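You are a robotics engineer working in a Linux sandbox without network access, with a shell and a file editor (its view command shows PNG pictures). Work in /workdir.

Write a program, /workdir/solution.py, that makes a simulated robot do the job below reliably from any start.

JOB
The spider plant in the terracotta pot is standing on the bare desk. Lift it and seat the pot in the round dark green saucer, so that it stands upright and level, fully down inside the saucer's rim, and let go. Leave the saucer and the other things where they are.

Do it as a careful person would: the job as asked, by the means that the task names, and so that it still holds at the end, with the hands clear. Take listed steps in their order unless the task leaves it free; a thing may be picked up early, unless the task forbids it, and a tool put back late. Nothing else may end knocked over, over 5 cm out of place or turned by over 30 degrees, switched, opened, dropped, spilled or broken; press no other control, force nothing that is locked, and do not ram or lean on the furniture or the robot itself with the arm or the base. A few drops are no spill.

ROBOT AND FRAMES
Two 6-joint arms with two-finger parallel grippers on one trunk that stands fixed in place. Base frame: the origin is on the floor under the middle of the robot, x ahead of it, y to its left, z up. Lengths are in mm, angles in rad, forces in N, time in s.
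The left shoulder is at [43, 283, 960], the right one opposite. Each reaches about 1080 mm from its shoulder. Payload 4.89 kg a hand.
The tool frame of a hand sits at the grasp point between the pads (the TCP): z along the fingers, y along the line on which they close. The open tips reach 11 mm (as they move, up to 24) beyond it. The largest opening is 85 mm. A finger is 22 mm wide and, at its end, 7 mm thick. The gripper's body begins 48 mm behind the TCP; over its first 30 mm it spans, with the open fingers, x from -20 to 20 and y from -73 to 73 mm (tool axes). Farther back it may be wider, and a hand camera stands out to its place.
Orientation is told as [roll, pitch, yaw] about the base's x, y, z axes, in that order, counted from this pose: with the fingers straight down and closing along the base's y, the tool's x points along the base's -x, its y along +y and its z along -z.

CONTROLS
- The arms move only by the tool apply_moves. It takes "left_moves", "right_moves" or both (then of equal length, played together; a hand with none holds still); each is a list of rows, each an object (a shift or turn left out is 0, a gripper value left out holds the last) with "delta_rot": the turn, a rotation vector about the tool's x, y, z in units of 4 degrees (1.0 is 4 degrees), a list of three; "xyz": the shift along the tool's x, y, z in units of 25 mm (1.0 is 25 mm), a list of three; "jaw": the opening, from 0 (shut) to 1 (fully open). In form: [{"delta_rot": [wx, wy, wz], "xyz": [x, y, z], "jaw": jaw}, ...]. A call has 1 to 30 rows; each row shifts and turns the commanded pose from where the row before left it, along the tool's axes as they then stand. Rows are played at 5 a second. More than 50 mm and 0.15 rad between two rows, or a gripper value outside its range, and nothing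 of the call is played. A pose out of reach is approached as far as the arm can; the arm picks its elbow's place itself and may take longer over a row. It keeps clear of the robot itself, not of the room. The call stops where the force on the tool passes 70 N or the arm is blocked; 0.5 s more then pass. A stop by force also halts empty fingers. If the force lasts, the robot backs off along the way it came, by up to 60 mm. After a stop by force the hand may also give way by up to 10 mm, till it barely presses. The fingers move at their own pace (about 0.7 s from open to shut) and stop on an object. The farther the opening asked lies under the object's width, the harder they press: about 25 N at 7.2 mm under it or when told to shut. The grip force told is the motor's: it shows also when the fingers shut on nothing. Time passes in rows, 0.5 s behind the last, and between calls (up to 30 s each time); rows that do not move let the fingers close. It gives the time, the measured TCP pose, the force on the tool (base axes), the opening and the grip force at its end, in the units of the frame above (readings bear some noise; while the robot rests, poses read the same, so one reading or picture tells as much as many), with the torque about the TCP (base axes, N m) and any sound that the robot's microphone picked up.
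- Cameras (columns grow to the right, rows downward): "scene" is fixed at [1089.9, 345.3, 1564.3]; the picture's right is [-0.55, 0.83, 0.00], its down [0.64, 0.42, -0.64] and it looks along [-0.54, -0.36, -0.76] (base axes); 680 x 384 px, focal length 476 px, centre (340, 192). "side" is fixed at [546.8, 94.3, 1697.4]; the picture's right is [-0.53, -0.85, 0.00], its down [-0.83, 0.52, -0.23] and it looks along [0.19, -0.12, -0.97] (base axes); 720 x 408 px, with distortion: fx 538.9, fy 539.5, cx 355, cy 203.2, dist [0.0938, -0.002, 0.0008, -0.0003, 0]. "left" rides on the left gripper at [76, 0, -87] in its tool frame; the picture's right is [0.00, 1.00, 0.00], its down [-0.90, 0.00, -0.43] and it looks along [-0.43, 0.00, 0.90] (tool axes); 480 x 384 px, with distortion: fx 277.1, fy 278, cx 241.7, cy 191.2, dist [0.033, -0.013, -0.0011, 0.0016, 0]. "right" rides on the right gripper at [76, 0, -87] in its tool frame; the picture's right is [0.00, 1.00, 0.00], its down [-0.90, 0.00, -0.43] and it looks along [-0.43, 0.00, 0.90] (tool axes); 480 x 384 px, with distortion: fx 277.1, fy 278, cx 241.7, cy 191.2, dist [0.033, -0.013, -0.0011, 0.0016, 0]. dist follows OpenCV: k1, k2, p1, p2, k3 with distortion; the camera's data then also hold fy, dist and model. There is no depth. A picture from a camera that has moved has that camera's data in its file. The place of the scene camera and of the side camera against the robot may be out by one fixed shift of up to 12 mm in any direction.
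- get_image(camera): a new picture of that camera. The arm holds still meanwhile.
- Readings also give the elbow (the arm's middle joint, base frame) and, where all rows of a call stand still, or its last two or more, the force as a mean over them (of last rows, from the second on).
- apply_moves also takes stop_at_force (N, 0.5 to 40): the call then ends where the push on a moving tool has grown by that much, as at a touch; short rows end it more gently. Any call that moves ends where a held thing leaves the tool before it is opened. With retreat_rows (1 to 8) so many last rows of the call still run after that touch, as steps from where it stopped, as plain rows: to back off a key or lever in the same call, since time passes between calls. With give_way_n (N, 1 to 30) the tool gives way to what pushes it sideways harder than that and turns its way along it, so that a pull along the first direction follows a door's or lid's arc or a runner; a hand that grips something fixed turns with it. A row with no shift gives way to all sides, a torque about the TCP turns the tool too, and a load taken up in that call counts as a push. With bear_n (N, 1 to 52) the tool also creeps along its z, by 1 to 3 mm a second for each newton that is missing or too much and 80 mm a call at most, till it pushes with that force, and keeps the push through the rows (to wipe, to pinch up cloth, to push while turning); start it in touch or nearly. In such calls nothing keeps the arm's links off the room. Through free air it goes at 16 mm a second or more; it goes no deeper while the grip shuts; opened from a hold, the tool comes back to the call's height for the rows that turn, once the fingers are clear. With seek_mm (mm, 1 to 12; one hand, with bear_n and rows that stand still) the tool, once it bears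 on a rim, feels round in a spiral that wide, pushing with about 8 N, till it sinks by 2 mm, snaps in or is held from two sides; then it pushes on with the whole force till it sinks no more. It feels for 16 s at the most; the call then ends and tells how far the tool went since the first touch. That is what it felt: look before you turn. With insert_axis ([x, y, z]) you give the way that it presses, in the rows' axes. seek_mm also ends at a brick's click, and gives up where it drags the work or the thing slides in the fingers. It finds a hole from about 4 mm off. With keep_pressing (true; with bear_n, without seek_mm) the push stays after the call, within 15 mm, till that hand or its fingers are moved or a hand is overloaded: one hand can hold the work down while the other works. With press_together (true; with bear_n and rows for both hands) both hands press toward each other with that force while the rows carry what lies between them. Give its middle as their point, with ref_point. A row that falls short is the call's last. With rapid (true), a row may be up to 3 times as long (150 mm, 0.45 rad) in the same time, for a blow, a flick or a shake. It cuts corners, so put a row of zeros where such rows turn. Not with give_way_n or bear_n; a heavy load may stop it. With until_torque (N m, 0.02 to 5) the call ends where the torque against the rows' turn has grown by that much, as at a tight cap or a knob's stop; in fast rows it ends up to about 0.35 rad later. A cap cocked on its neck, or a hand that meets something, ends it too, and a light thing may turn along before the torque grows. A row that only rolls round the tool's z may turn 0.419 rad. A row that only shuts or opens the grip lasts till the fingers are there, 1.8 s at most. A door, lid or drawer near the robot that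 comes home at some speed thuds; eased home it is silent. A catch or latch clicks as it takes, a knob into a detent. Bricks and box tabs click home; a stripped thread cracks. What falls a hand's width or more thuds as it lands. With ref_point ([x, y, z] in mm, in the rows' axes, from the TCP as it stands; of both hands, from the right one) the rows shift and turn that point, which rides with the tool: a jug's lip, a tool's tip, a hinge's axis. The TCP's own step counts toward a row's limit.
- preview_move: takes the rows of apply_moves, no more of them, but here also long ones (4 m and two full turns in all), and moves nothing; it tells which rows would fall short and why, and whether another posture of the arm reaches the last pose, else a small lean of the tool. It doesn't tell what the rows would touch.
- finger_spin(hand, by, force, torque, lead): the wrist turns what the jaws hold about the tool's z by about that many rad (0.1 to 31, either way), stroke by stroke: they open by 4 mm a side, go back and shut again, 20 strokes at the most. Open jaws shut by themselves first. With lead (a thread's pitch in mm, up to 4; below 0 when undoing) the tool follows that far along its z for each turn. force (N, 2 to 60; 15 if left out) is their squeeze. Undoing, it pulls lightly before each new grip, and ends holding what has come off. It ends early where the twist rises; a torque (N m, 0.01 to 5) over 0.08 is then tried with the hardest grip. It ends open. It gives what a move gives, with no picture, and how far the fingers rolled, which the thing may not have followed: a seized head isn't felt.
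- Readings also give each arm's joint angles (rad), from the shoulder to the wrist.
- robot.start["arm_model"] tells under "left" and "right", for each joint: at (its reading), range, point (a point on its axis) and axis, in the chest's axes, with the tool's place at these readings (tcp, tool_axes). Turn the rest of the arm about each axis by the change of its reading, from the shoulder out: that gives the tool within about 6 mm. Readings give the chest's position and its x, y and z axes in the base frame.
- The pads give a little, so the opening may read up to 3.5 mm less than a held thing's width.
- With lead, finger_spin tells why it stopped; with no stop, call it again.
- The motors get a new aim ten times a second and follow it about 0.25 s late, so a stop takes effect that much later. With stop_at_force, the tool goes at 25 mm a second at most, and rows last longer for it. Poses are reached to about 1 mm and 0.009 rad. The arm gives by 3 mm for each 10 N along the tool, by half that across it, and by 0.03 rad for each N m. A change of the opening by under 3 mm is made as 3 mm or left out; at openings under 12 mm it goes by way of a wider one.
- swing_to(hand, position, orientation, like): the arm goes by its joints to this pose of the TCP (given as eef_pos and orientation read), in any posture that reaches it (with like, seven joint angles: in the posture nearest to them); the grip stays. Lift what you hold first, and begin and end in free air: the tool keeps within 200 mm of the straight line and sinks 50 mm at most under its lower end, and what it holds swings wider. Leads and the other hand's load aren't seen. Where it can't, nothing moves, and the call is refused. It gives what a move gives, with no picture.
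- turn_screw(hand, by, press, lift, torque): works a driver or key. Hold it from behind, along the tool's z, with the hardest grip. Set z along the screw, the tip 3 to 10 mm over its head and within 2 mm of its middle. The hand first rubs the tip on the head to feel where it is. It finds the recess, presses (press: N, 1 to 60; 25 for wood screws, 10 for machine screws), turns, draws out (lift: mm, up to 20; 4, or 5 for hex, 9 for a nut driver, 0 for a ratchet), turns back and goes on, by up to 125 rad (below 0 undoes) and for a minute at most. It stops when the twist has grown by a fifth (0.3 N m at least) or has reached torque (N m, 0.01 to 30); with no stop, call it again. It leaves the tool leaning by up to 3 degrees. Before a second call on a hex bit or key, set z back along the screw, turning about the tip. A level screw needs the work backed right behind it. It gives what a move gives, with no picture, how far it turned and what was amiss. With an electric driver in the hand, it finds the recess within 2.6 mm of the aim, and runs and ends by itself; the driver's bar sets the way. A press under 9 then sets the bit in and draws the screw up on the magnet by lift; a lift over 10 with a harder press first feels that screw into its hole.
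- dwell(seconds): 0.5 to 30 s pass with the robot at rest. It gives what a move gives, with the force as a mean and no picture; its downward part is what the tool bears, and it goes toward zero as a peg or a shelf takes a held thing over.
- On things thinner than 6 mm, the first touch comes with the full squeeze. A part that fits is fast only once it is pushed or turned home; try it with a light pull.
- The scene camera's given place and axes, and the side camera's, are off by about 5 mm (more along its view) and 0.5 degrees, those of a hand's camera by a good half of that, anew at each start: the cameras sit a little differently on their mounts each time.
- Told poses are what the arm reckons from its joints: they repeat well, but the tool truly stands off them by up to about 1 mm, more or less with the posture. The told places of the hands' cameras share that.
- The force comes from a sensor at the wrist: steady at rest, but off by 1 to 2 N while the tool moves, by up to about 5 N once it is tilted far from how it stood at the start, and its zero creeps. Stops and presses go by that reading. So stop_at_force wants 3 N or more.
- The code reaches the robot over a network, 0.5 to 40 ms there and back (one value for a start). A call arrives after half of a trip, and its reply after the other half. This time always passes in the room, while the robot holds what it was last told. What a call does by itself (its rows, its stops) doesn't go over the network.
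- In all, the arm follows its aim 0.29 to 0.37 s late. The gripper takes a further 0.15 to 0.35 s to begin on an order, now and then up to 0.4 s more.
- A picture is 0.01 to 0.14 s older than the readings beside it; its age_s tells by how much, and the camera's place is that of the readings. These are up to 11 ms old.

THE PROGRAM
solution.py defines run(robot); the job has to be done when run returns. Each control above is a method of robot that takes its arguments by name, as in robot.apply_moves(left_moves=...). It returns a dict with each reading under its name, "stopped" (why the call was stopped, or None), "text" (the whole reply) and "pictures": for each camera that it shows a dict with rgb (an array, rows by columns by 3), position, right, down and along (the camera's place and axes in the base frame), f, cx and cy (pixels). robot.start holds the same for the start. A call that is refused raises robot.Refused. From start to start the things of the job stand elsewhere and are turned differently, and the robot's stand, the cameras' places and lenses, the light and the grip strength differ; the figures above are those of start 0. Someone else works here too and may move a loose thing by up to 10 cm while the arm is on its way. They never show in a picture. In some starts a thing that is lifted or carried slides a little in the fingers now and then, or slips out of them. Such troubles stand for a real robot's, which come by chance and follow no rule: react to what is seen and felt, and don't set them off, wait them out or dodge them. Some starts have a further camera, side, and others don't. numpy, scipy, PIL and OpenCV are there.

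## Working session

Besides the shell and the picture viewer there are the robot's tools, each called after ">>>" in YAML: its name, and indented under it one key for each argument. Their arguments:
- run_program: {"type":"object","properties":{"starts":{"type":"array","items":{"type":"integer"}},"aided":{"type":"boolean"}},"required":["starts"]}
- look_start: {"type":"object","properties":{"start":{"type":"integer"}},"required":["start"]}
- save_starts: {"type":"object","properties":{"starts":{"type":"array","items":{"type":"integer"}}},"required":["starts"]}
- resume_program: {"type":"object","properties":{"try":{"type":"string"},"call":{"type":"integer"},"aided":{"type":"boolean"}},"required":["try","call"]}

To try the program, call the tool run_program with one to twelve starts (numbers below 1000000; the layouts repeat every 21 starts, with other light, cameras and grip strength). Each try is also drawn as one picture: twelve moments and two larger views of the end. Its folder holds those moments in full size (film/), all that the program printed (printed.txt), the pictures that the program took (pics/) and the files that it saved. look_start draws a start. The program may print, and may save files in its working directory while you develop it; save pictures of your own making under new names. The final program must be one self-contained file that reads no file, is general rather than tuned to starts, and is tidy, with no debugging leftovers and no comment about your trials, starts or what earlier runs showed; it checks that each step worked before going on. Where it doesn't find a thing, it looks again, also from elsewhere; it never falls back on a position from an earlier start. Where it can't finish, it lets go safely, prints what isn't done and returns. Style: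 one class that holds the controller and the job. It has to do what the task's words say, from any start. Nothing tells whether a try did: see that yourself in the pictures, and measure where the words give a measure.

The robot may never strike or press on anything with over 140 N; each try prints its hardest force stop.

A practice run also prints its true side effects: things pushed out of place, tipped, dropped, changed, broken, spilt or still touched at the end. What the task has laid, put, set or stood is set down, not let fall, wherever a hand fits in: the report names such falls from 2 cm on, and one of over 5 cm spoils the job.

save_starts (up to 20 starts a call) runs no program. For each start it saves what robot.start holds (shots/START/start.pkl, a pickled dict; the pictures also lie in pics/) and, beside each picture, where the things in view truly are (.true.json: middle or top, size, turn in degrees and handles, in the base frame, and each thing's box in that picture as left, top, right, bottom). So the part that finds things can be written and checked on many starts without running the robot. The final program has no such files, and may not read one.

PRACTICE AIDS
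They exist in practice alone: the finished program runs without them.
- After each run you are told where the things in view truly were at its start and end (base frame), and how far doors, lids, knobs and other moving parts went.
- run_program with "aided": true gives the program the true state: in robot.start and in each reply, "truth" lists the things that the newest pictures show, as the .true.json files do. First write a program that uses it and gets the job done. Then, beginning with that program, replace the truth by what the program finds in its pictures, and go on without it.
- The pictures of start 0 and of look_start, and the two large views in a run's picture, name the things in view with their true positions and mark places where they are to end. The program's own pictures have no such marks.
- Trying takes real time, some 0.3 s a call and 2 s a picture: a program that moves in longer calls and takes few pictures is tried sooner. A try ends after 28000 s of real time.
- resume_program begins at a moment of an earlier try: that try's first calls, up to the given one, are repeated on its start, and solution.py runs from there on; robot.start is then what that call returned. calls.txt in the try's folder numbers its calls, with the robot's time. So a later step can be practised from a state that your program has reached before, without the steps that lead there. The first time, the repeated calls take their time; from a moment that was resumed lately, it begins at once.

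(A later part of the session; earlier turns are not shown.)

>>> run_program:
  starts: [41,777,4321,55555,123456,999983]
  aided: false

```text
start 41: the program ran to its end; ended at 119 s after 124 calls; force stops 0; side effects: none; picture: runs/020_start41/film.png
truly, at the start (base frame, mm): spider plant middle [733.0, 190.0, 846.0], turned -90.0 degrees; saucer top [761.0, -335.0, 754.0], turned 171.0 degrees; spider plant leaf nine middle [652.0, 216.0, 985.0], turned to 0.2 degrees (shut -50.0, open 12.0); spider plant leaf eight middle [648.0, 228.0, 971.0], turned to 0.4 degrees (shut -50.0, open 12.0); spider plant leaf seven middle [655.0, 283.0, 958.0], turned to 0.3 degrees (shut -50.0, open 12.0); spider plant leaf ten middle [738.0, 176.0, 1021.0], turned to 0.1 degrees (shut -50.0, open 12.0); spider plant leaf eleven middle [765.0, 177.0, 1016.0], turned to 0.1 degrees (shut -50.0, open 12.0); spider plant leaf nineteen middle [743.0, 197.0, 949.0], turned to 0.2 degrees (shut -50.0, open 12.0); spider plant leaf twelve middle [697.0, 122.0, 987.0], turned to 0.2 degrees (shut -50.0, open 12.0); spider plant leaf twenty-one middle [759.0, 220.0, 938.0], turned to 0.2 degrees (shut -50.0, open 12.0); spider plant leaf thirteen middle [723.0, 129.0, 969.0], turned to 0.2 degrees (shut -50.0, open 12.0); spider plant leaf twenty middle [759.0, 182.0, 938.0], turned to 0.2 degrees (shut -50.0, open 12.0); long dead leaf middle [618.0, 252.0, 853.0], turned -90.0 degrees; spider plant leaf fourteen middle [734.0, 123.0, 947.0], turned to 0.2 degrees (shut -50.0, open 12.0); thin dead leaf middle [627.0, 161.0, 871.0], turned -90.0 degrees; spider plant leaf one middle [529.0, 337.0, 942.0], turned to 0.1 degrees (shut -50.0, open 12.0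)
truly, at the end (base frame, mm): spider plant middle [755.0, -336.0, 850.0], turned -89.0 degrees; spider plant leaf twelve middle [722.0, -406.0, 991.0], turned to -0.1 degrees (shut -50.0, open 12.0); spider plant leaf thirteen middle [747.0, -398.0, 973.0], turned to -0.0 degrees (shut -50.0, open 12.0); spider plant leaf ten middle [761.0, -350.0, 1025.0], turned to -0.0 degrees (shut -50.0, open 12.0); spider plant leaf eleven middle [788.0, -349.0, 1021.0], turned to -0.1 degrees (shut -50.0, open 12.0); spider plant leaf fourteen middle [758.0, -403.0, 951.0], turned to -0.0 degrees (shut -50.0, open 12.0); spider plant leaf seven middle [675.0, -246.0, 963.0], turned to -0.0 degrees (shut -50.0, open 12.0); spider plant leaf fifteen middle [657.0, -429.0, 934.0], turned to 0.0 degrees (shut -50.0, open 12.0); spider plant leaf nine middle [674.0, -313.0, 989.0], turned to 0.0 degrees (shut -50.0, open 12.0); spider plant leaf twenty-one middle [781.0, -306.0, 943.0], turned to -0.1 degrees (shut -50.0, open 12.0); spider plant leaf eight middle [670.0, -300.0, 976.0], turned to 0.1 degrees (shut -50.0, open 12.0); spider plant leaf nineteen middle [765.0, -330.0, 954.0], turned to -0.0 degrees (shut -50.0, open 12.0); spider plant leaf twenty middle [781.0, -344.0, 942.0], turned to -0.1 degrees (shut -50.0, open 12.0); spider plant leaf eighteen middle [614.0, -410.0, 895.0], turned to -0.0 degrees (shut -50.0, open 12.0); thin dead leaf middle [651.0, -368.0, 875.0], turned -89.0 degrees; spider plant leaf sixteen middle [613.0, -384.0, 890.0], turned to -0.0 degrees (shut -50.0, open 12.0)
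truly, parts that move: spider plant leaf nine turns from -50 (shut) to 12 (open) degrees: 0.2 at the start, 0 to 0.2 on the way, 0 at the end; spider plant leaf eight turns from -50 (shut) to 12 (open) degrees: 0.4 at the start, 0.1 to 0.4 on the way, 0.1 at the end; spider plant leaf seven turns from -50 (shut) to 12 (open) degrees: 0.3 at the start, 0 to 0.3 on the way, -0 at the end; spider plant leaf ten turns from -50 (shut) to 12 (open) degrees: 0.1 at the start, -0 to 0.1 on the way, -0 at the end; spider plant leaf eleven turns from -50 (shut) to 12 (open) degrees: 0.1 at the start, -0.1 to 0.1 on the way, -0.1 at the end; spider plant leaf nineteen turns from -50 (shut) to 12 (open) degrees: 0.2 at the start, 0 to 0.2 on the way, -0 at the end; spider plant leaf twelve turns from -50 (shut) to 12 (open) degrees: 0.2 at the start, -0.1 to 0.2 on the way, -0.1 at the end; spider plant leaf twenty-one turns from -50 (shut) to 12 (open) degrees: 0.2 at the start, -0.1 to 0.2 on the way, -0.1 at the end
The pot sits in the saucer.

start 777: the program ran to its end; ended at 108 s after 95 calls; force stops 0; side effects: none; picture: runs/020_start777/film.png
truly, at the start (base frame, mm): spider plant middle [851.0, 199.0, 846.0], turned -90.0 degrees; saucer top [803.0, -44.0, 754.0], turned -21.0 degrees; spider plant leaf one middle [646.0, 344.0, 942.0], turned to 0.1 degrees (shut -50.0, open 12.0); spider plant leaf two middle [653.0, 322.0, 883.0], turned to 0.3 degrees (shut -50.0, open 12.0); spider plant leaf three middle [685.0, 276.0, 887.0], turned to 0.3 degrees (shut -50.0, open 12.0); long dead leaf middle [736.0, 260.0, 853.0], turned -90.0 degrees; spider plant leaf six middle [688.0, 309.0, 881.0], turned to 0.2 degrees (shut -50.0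, open 12.0); spider plant leaf five middle [676.0, 327.0, 878.0], turned to 0.2 degrees (shut -50.0, open 12.0); spider plant leaf seventeen middle [694.0, 146.0, 881.0], turned to 0.3 degrees (shut -50.0, open 12.0); spider plant leaf four middle [684.0, 316.0, 876.0], turned to 0.3 degrees (shut -50.0, open 12.0); spider plant leaf sixteen middle [708.0, 154.0, 886.0], turned to 0.3 degrees (shut -50.0, open 12.0); spider plant leaf eighteen middle [708.0, 129.0, 891.0], turned to 0.3 degrees (shut -50.0, open 12.0); spider plant leaf eight middle [766.0, 237.0, 971.0], turned to 0.4 degrees (shut -50.0, open 12.0); spider plant leaf nine middle [770.0, 225.0, 985.0], turned to 0.2 degrees (shut -50.0, open 12.0); thin dead leaf middle [746.0, 170.0, 871.0], turned -90.0 degrees; withered leaf end middle [716.0, 239.0, 868.0], turned to -0.0 degrees (shut -60.0, open 60.0)
truly, at the end (base frame, mm): spider plant middle [797.0, -46.0, 850.0], turned -89.0 degrees; spider plant leaf twelve middle [763.0, -115.0, 991.0], turned to -0.1 degrees (shut -50.0, open 12.0); spider plant leaf thirteen middle [788.0, -108.0, 973.0], turned to -0.0 degrees (shut -50.0, open 12.0); spider plant leaf ten middle [802.0, -60.0, 1025.0], turned to -0.0 degrees (shut -50.0, open 12.0); spider plant leaf eleven middle [829.0, -59.0, 1021.0], turned to -0.1 degrees (shut -50.0, open 12.0); spider plant leaf seven middle [717.0, 45.0, 963.0], turned to -0.0 degrees (shut -50.0, open 12.0); spider plant leaf fourteen middle [799.0, -113.0, 951.0], turned to -0.0 degrees (shut -50.0, open 12.0); spider plant leaf fifteen middle [698.0, -139.0, 934.0], turned to 0.0 degrees (shut -50.0, open 12.0); spider plant leaf nine middle [715.0, -22.0, 989.0], turned to 0.0 degrees (shut -50.0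, open 12.0); spider plant leaf eight middle [711.0, -10.0, 976.0], turned to 0.1 degrees (shut -50.0, open 12.0); spider plant leaf twenty-one middle [822.0, -16.0, 943.0], turned to -0.1 degrees (shut -50.0, open 12.0); spider plant leaf nineteen middle [806.0, -39.0, 954.0], turned to -0.0 degrees (shut -50.0, open 12.0); spider plant leaf twenty middle [823.0, -53.0, 942.0], turned to -0.1 degrees (shut -50.0, open 12.0); spider plant leaf one middle [589.0, 96.0, 947.0], turned to -0.1 degrees (shut -50.0, open 12.0); spider plant leaf eighteen middle [655.0, -119.0, 895.0], turned to -0.0 degrees (shut -50.0, open 12.0); thin dead leaf middle [692.0, -77.0, 875.0], turned -89.0 degrees
truly, parts that move: spider plant leaf one turns from -50 (shut) to 12 (open) degrees: 0.1 at the start, -0.1 to 0.1 on the way, -0.1 at the end; spider plant leaf two turns from -50 (shut) to 12 (open) degrees: 0.3 at the start, 0.3 to 0.3 on the way, 0.3 at the end; spider plant leaf three turns from -50 (shut) to 12 (open) degrees: 0.3 at the start, 0.3 to 0.3 on the way, 0.3 at the end; spider plant leaf six turns from -50 (shut) to 12 (open) degrees: 0.2 at the start, 0.2 to 0.2 on the way, 0.2 at the end; spider plant leaf five turns from -50 (shut) to 12 (open) degrees: 0.2 at the start, 0.2 to 0.2 on the way, 0.2 at the end; spider plant leaf seventeen turns from -50 (shut) to 12 (open) degrees: 0.3 at the start, -0 to 0.3 on the way, -0 at the end; spider plant leaf four turns from -50 (shut) to 12 (open) degrees: 0.3 at the start, 0.3 to 0.3 on the way, 0.3 at the end; spider plant leaf sixteen turns from -50 (shut) to 12 (open) degrees: 0.3 at the start, 0 to 0.3 on the way, 0 at the end
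The pot sits in the saucer.

start 4321: the program ran to its end; ended at 117 s after 104 calls; force stops 0; side effects: none; picture: runs/020_start4321/film.png
truly, at the start (base frame, mm): spider plant middle [801.0, 199.0, 846.0], turned -90.0 degrees; saucer top [717.0, -104.0, 754.0], turned 102.0 degrees; spider plant leaf one middle [596.0, 344.0, 942.0], turned to 0.1 degrees (shut -50.0, open 12.0); spider plant leaf two middle [603.0, 322.0, 883.0], turned to 0.3 degrees (shut -50.0, open 12.0); spider plant leaf three middle [635.0, 276.0, 887.0], turned to 0.3 degrees (shut -50.0, open 12.0); spider plant leaf five middle [626.0, 327.0, 878.0], turned to 0.2 degrees (shut -50.0, open 12.0); spider plant leaf six middle [638.0, 309.0, 881.0], turned to 0.2 degrees (shut -50.0, open 12.0); long dead leaf middle [686.0, 260.0, 853.0], turned -90.0 degrees; spider plant leaf four middle [634.0, 316.0, 876.0], turned to 0.3 degrees (shut -50.0, open 12.0); spider plant leaf eight middle [716.0, 237.0, 971.0], turned to 0.4 degrees (shut -50.0, open 12.0); spider plant leaf nine middle [720.0, 225.0, 985.0], turned to 0.2 degrees (shut -50.0, open 12.0); spider plant leaf seven middle [723.0, 292.0, 958.0], turned to 0.3 degrees (shut -50.0, open 12.0); withered leaf end middle [666.0, 239.0, 868.0], turned to -0.0 degrees (shut -60.0, open 60.0); spider plant leaf seventeen middle [644.0, 146.0, 881.0], turned to 0.3 degrees (shut -50.0, open 12.0); spider plant leaf sixteen middle [658.0, 154.0, 886.0], turned to 0.3 degrees (shut -50.0, open 12.0); thin dead leaf middle [696.0, 170.0, 871.0], turned -90.0 degrees
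truly, at the end (base frame, mm): spider plant middle [711.0, -104.0, 850.0], turned -89.0 degrees; spider plant leaf twelve middle [677.0, -173.0, 991.0], turned to -0.1 degrees (shut -50.0, open 12.0); spider plant leaf thirteen middle [702.0, -166.0, 973.0], turned to -0.0 degrees (shut -50.0, open 12.0); spider plant leaf ten middle [717.0, -118.0, 1025.0], turned to -0.0 degrees (shut -50.0, open 12.0); spider plant leaf eleven middle [744.0, -117.0, 1021.0], turned to -0.1 degrees (shut -50.0, open 12.0); spider plant leaf fourteen middle [713.0, -171.0, 951.0], turned to -0.0 degrees (shut -50.0, open 12.0); spider plant leaf seven middle [632.0, -13.0, 963.0], turned to -0.0 degrees (shut -50.0, open 12.0); spider plant leaf fifteen middle [612.0, -197.0, 934.0], turned to 0.0 degrees (shut -50.0, open 12.0); spider plant leaf nine middle [630.0, -80.0, 989.0], turned to 0.0 degrees (shut -50.0, open 12.0); spider plant leaf eight middle [626.0, -68.0, 976.0], turned to 0.1 degrees (shut -50.0, open 12.0); spider plant leaf twenty-one middle [737.0, -74.0, 943.0], turned to -0.1 degrees (shut -50.0, open 12.0); spider plant leaf nineteen middle [721.0, -98.0, 954.0], turned to -0.0 degrees (shut -50.0, open 12.0); spider plant leaf twenty middle [737.0, -112.0, 942.0], turned to -0.1 degrees (shut -50.0, open 12.0); spider plant leaf eighteen middle [569.0, -177.0, 895.0], turned to 0.0 degrees (shut -50.0, open 12.0); thin dead leaf middle [606.0, -135.0, 875.0], turned -89.0 degrees; spider plant leaf one middle [505.0, 38.0, 947.0], turned to -0.1 degrees (shut -50.0, open 12.0)
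truly, parts that move: spider plant leaf one turns from -50 (shut) to 12 (open) degrees: 0.1 at the start, -0.1 to 0.1 on the way, -0.1 at the end; spider plant leaf two turns from -50 (shut) to 12 (open) degrees: 0.3 at the start, 0.3 to 0.3 on the way, 0.3 at the end; spider plant leaf three turns from -50 (shut) to 12 (open) degrees: 0.3 at the start, 0.3 to 0.3 on the way, 0.3 at the end; spider plant leaf five turns from -50 (shut) to 12 (open) degrees: 0.2 at the start, 0.2 to 0.2 on the way, 0.2 at the end; spider plant leaf six turns from -50 (shut) to 12 (open) degrees: 0.2 at the start, 0.2 to 0.2 on the way, 0.2 at the end; spider plant leaf four turns from -50 (shut) to 12 (open) degrees: 0.3 at the start, 0.3 to 0.3 on the way, 0.3 at the end; spider plant leaf eight turns from -50 (shut) to 12 (open) degrees: 0.4 at the start, 0.1 to 0.4 on the way, 0.1 at the end; spider plant leaf nine turns from -50 (shut) to 12 (open) degrees: 0.2 at the start, 0 to 0.2 on the way, 0 at the end
The pot sits in the saucer.

start 55555: the program ran to its end; ended at 117 s after 125 calls; force stops 0; side effects: none; picture: runs/020_start55555/film.png
truly, at the start (base frame, mm): spider plant middle [735.0, 280.0, 846.0], turned -69.0 degrees; saucer top [749.0, -255.0, 754.0], turned -87.0 degrees; spider plant leaf nine middle [650.0, 274.0, 985.0], turned to 0.2 degrees (shut -50.0, open 12.0); spider plant leaf eight middle [642.0, 285.0, 971.0], turned to 0.4 degrees (shut -50.0, open 12.0); spider plant leaf seven middle [629.0, 338.0, 958.0], turned to 0.3 degrees (shut -50.0, open 12.0); spider plant leaf one middle [492.0, 342.0, 942.0], turned to 0.1 degrees (shut -50.0, open 12.0); long dead leaf middle [606.0, 296.0, 853.0], turned -69.0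 degrees; spider plant leaf three middle [553.0, 292.0, 887.0], turned to 0.3 degrees (shut -50.0, open 12.0); spider plant leaf six middle [544.0, 324.0, 881.0], turned to 0.2 degrees (shut -50.0, open 12.0); spider plant leaf two middle [506.0, 324.0, 883.0], turned to 0.3 degrees (shut -50.0, open 12.0); spider plant leaf ten middle [745.0, 269.0, 1021.0], turned to 0.1 degrees (shut -50.0, open 12.0); spider plant leaf four middle [538.0, 329.0, 876.0], turned to 0.3 degrees (shut -50.0, open 12.0); spider plant leaf five middle [526.0, 337.0, 878.0], turned to 0.2 degrees (shut -50.0, open 12.0); withered leaf end middle [595.0, 269.0, 868.0], turned to -0.0 degrees (shut -60.0, open 60.0); thin dead leaf middle [647.0, 214.0, 871.0], turned -69.0 degrees; spider plant leaf twelve middle [727.0, 203.0, 987.0], turned to 0.2 degrees (shut -50.0, open 12.0)
truly, at the end (base frame, mm): spider plant middle [744.0, -257.0, 850.0], turned -68.0 degrees; saucer top [749.0, -255.0, 754.0], turned -87.0 degrees; spider plant leaf twelve middle [737.0, -334.0, 991.0], turned to -0.1 degrees (shut -50.0, open 12.0); spider plant leaf thirteen middle [758.0, -318.0, 973.0], turned to -0.0 degrees (shut -50.0, open 12.0); spider plant leaf ten middle [754.0, -268.0, 1025.0], turned to -0.0 degrees (shut -50.0, open 12.0); spider plant leaf eleven middle [779.0, -257.0, 1021.0], turned to -0.1 degrees (shut -50.0, open 12.0); spider plant leaf fourteen middle [770.0, -319.0, 951.0], turned to -0.0 degrees (shut -50.0, open 12.0); spider plant leaf seven middle [637.0, -200.0, 963.0], turned to -0.0 degrees (shut -50.0, open 12.0); spider plant leaf fifteen middle [685.0, -379.0, 934.0], turned to 0.0 degrees (shut -50.0, open 12.0); spider plant leaf nine middle [659.0, -264.0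, 989.0], turned to 0.0 degrees (shut -50.0, open 12.0); spider plant leaf eight middle [651.0, -254.0, 976.0], turned to 0.1 degrees (shut -50.0, open 12.0); spider plant leaf twenty-one middle [757.0, -220.0, 943.0], turned to -0.1 degrees (shut -50.0, open 12.0); spider plant leaf nineteen middle [751.0, -248.0, 954.0], turned to -0.0 degrees (shut -50.0, open 12.0); spider plant leaf twenty middle [771.0, -255.0, 942.0], turned to -0.1 degrees (shut -50.0, open 12.0); spider plant leaf eighteen middle [638.0, -376.0, 896.0], turned to -0.0 degrees (shut -50.0, open 12.0); thin dead leaf middle [658.0, -324.0, 875.0], turned -68.0 degrees
truly, parts that move: spider plant leaf nine turns from -50 (shut) to 12 (open) degrees: 0.2 at the start, 0 to 0.2 on the way, 0 at the end; spider plant leaf eight turns from -50 (shut) to 12 (open) degrees: 0.4 at the start, 0.1 to 0.4 on the way, 0.1 at the end; spider plant leaf seven turns from -50 (shut) to 12 (open) degrees: 0.3 at the start, 0 to 0.3 on the way, -0 at the end; spider plant leaf one turns from -50 (shut) to 12 (open) degrees: 0.1 at the start, 0.1 to 0.1 on the way, 0.1 at the end; spider plant leaf three turns from -50 (shut) to 12 (open) degrees: 0.3 at the start, 0.3 to 0.3 on the way, 0.3 at the end; spider plant leaf six turns from -50 (shut) to 12 (open) degrees: 0.2 at the start, 0.2 to 0.2 on the way, 0.2 at the end; spider plant leaf two turns from -50 (shut) to 12 (open) degrees: 0.3 at the start, 0.3 to 0.3 on the way, 0.3 at the end; spider plant leaf ten turns from -50 (shut) to 12 (open) degrees: 0.1 at the start, -0 to 0.1 on the way, -0 at the end
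The pot sits in the saucer.

start 123456: the program ran to its end; ended at 115 s after 113 calls; force stops 0; side effects: none; picture: runs/020_start123456/film.png
truly, at the start (base frame, mm): spider plant middle [809.0, 362.0, 846.0], turned -2.0 degrees; saucer top [804.0, -36.0, 754.0], turned 84.0 degrees; spider plant leaf seven middle [714.0, 287.0, 958.0], turned to 0.3 degrees (shut -50.0, open 12.0); spider plant leaf twenty-one middle [781.0, 389.0, 938.0], turned to 0.2 degrees (shut -50.0, open 12.0); spider plant leaf eight middle [768.0, 278.0, 971.0], turned to 0.4 degrees (shut -50.0, open 12.0); spider plant leaf nine middle [781.0, 282.0, 985.0], turned to 0.3 degrees (shut -50.0, open 12.0); spider plant leaf nineteen middle [803.0, 372.0, 949.0], turned to 0.2 degrees (shut -50.0, open 12.0); spider plant leaf eleven middle [824.0, 394.0, 1016.0], turned to 0.2 degrees (shut -50.0, open 12.0); spider plant leaf ten middle [824.0, 367.0, 1021.0], turned to 0.2 degrees (shut -50.0, open 12.0); spider plant leaf one middle [656.0, 163.0, 942.0], turned to 0.1 degrees (shut -50.0, open 12.0); spider plant leaf twenty middle [818.0, 388.0, 938.0], turned to 0.2 degrees (shut -50.0, open 12.0); spider plant leaf six middle [693.0, 204.0, 881.0], turned to 0.2 degrees (shut -50.0, open 12.0); long dead leaf middle [743.0, 250.0, 853.0], turned -2.0 degrees; spider plant leaf four middle [686.0, 200.0, 876.0], turned to 0.3 degrees (shut -50.0, open 12.0); spider plant leaf five middle [674.0, 193.0, 878.0], turned to 0.2 degrees (shut -50.0, open 12.0); spider plant leaf three middle [726.0, 200.0, 887.0], turned to 0.3 degrees (shut -50.0, open 12.0)
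truly, at the end (base frame, mm): spider plant middle [805.0, -37.0, 850.0], turned -1.0 degrees; spider plant leaf eleven middle [819.0, -5.0, 1021.0], turned to -0.1 degrees (shut -50.0, open 12.0); spider plant leaf nine middle [779.0, -118.0, 989.0], turned to 0.0 degrees (shut -50.0, open 12.0); spider plant leaf eight middle [767.0, -122.0, 976.0], turned to 0.1 degrees (shut -50.0, open 12.0); spider plant leaf ten middle [819.0, -32.0, 1025.0], turned to -0.0 degrees (shut -50.0, open 12.0); spider plant leaf seven middle [712.0, -114.0, 963.0], turned to -0.0 degrees (shut -50.0, open 12.0); spider plant leaf twelve middle [874.0, -73.0, 991.0], turned to -0.1 degrees (shut -50.0, open 12.0); spider plant leaf one middle [658.0, -240.0, 947.0], turned to -0.2 degrees (shut -50.0, open 12.0); spider plant leaf fifteen middle [895.0, -138.0, 934.0], turned to 0.0 degrees (shut -50.0, open 12.0); thin dead leaf middle [834.0, -143.0, 875.0], turned -1.0 degrees; spider plant leaf twenty middle [814.0, -11.0, 942.0], turned to -0.1 degrees (shut -50.0, open 12.0); spider plant leaf twenty-one middle [776.0, -11.0, 943.0], turned to -0.1 degrees (shut -50.0, open 12.0); spider plant leaf nineteen middle [799.0, -27.0, 954.0], turned to -0.0 degrees (shut -50.0, open 12.0); long dead leaf middle [743.0, -151.0, 858.0], turned -1.0 degrees; spider plant leaf sixteen middle [849.0, -181.0, 890.0], turned to -0.0 degrees (shut -50.0, open 12.0); spider plant leaf eighteen middle [874.0, -181.0, 895.0], turned to -0.0 degrees (shut -50.0, open 12.0)
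truly, parts that move: spider plant leaf seven turns from -50 (shut) to 12 (open) degrees: 0.3 at the start, -0 to 0.3 on the way, -0 at the end; spider plant leaf twenty-one turns from -50 (shut) to 12 (open) degrees: 0.2 at the start, -0.1 to 0.2 on the way, -0.1 at the end; spider plant leaf eight turns from -50 (shut) to 12 (open) degrees: 0.4 at the start, 0.1 to 0.4 on the way, 0.1 at the end; spider plant leaf nine turns from -50 (shut) to 12 (open) degrees: 0.3 at the start, 0 to 0.3 on the way, 0 at the end; spider plant leaf nineteen turns from -50 (shut) to 12 (open) degrees: 0.2 at the start, 0 to 0.2 on the way, -0 at the end; spider plant leaf eleven turns from -50 (shut) to 12 (open) degrees: 0.2 at the start, -0.1 to 0.2 on the way, -0.1 at the end; spider plant leaf ten turns from -50 (shut) to 12 (open) degrees: 0.2 at the start, -0 to 0.2 on the way, -0 at the end; spider plant leaf one turns from -50 (shut) to 12 (open) degrees: 0.1 at the start, -0.2 to 0.1 on the way, -0.2 at the end
The pot sits in the saucer.

start 999983: the program ran to its end; ended at 117 s after 128 calls; force stops 0; side effects: none; picture: runs/020_start999983/film.png
truly, at the start (base frame, mm): spider plant middle [801.0, 249.0, 846.0], turned -90.0 degrees; saucer top [763.0, -315.0, 754.0], turned 125.0 degrees; spider plant leaf nine middle [720.0, 275.0, 985.0], turned to 0.2 degrees (shut -50.0, open 12.0); spider plant leaf eight middle [716.0, 287.0, 971.0], turned to 0.4 degrees (shut -50.0, open 12.0); spider plant leaf twelve middle [766.0, 181.0, 987.0], turned to 0.2 degrees (shut -50.0, open 12.0); spider plant leaf fifteen middle [701.0, 158.0, 930.0], turned to 0.3 degrees (shut -50.0, open 12.0); thin dead leaf middle [696.0, 220.0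, 871.0], turned -90.0 degrees; spider plant leaf ten middle [807.0, 235.0, 1021.0], turned to 0.1 degrees (shut -50.0, open 12.0); spider plant leaf eighteen middle [658.0, 179.0, 891.0], turned to 0.3 degrees (shut -50.0, open 12.0); spider plant leaf sixteen middle [658.0, 204.0, 886.0], turned to 0.3 degrees (shut -50.0, open 12.0); spider plant leaf thirteen middle [791.0, 188.0, 969.0], turned to 0.2 degrees (shut -50.0, open 12.0); spider plant leaf seventeen middle [644.0, 196.0, 881.0], turned to 0.3 degrees (shut -50.0, open 12.0); spider plant leaf seven middle [723.0, 342.0, 958.0], turned to 0.3 degrees (shut -50.0, open 12.0); spider plant leaf eleven middle [834.0, 236.0, 1016.0], turned to 0.1 degrees (shut -50.0, open 12.0); spider plant leaf fourteen middle [802.0, 182.0, 947.0], turned to 0.2 degrees (shut -50.0, open 12.0); long dead leaf middle [686.0, 310.0, 853.0], turned -90.0 degrees
truly, at the end (base frame, mm): spider plant middle [767.0, -321.0, 850.0], turned -89.0 degrees; saucer top [762.0, -315.0, 754.0], turned 126.0 degrees; spider plant leaf twelve middle [733.0, -390.0, 991.0], turned to -0.1 degrees (shut -50.0, open 12.0); spider plant leaf thirteen middle [758.0, -383.0, 973.0], turned to -0.0 degrees (shut -50.0, open 12.0); spider plant leaf ten middle [772.0, -335.0, 1025.0], turned to -0.0 degrees (shut -50.0, open 12.0); spider plant leaf eleven middle [799.0, -333.0, 1021.0], turned to -0.1 degrees (shut -50.0, open 12.0); spider plant leaf fourteen middle [770.0, -388.0, 951.0], turned to -0.0 degrees (shut -50.0, open 12.0); spider plant leaf seven middle [686.0, -230.0, 963.0], turned to -0.0 degrees (shut -50.0, open 12.0); spider plant leaf fifteen middle [668.0, -414.0, 934.0], turned to 0.0 degrees (shut -50.0, open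 12.0); spider plant leaf nine middle [685.0, -297.0, 989.0], turned to 0.0 degrees (shut -50.0, open 12.0); spider plant leaf eight middle [681.0, -285.0, 976.0], turned to 0.1 degrees (shut -50.0, open 12.0); spider plant leaf twenty-one middle [792.0, -291.0, 943.0], turned to -0.1 degrees (shut -50.0, open 12.0); spider plant leaf nineteen middle [776.0, -314.0, 954.0], turned to -0.0 degrees (shut -50.0, open 12.0); spider plant leaf twenty middle [793.0, -328.0, 942.0], turned to -0.1 degrees (shut -50.0, open 12.0); spider plant leaf eighteen middle [625.0, -395.0, 895.0], turned to -0.0 degrees (shut -50.0, open 12.0); thin dead leaf middle [662.0, -353.0, 875.0], turned -89.0 degrees
truly, parts that move: spider plant leaf nine turns from -50 (shut) to 12 (open) degrees: 0.2 at the start, 0 to 0.2 on the way, 0 at the end; spider plant leaf eight turns from -50 (shut) to 12 (open) degrees: 0.4 at the start, 0.1 to 0.4 on the way, 0.1 at the end; spider plant leaf twelve turns from -50 (shut) to 12 (open) degrees: 0.2 at the start, -0.1 to 0.2 on the way, -0.1 at the end; spider plant leaf fifteen turns from -50 (shut) to 12 (open) degrees: 0.3 at the start, 0 to 0.3 on the way, 0 at the end; spider plant leaf ten turns from -50 (shut) to 12 (open) degrees: 0.1 at the start, -0 to 0.1 on the way, -0 at the end; spider plant leaf eighteen turns from -50 (shut) to 12 (open) degrees: 0.3 at the start, 0 to 0.3 on the way, -0 at the end; spider plant leaf sixteen turns from -50 (shut) to 12 (open) degrees: 0.3 at the start, 0 to 0.3 on the way, 0 at the end; spider plant leaf thirteen turns from -50 (shut) to 12 (open) degrees: 0.2 at the start, 0 to 0.2 on the way, -0 at the end
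The pot sits in the saucer.
```

View /workdir/runs/020_start999983/film.png

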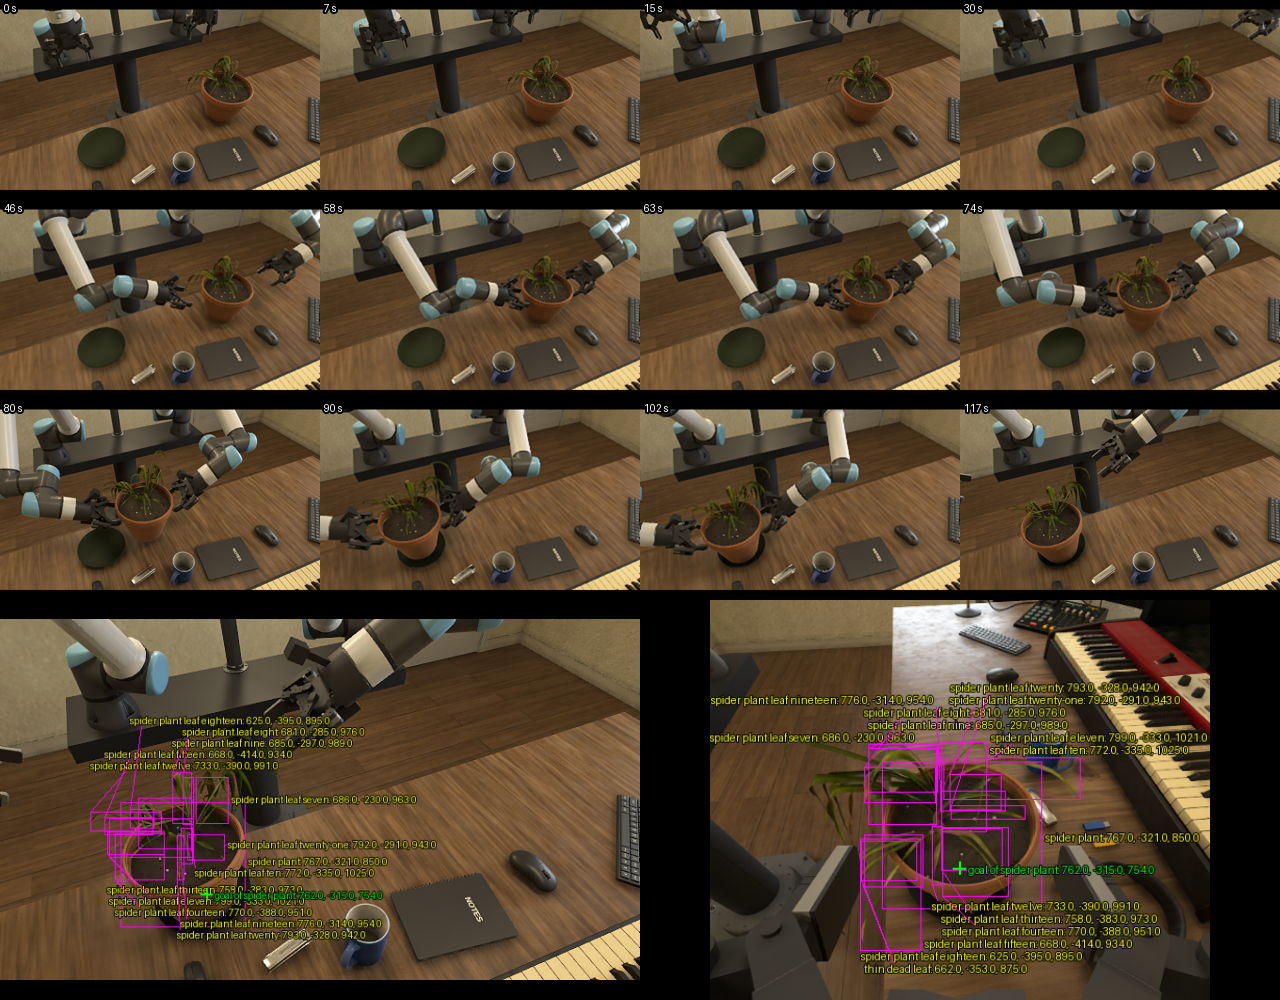

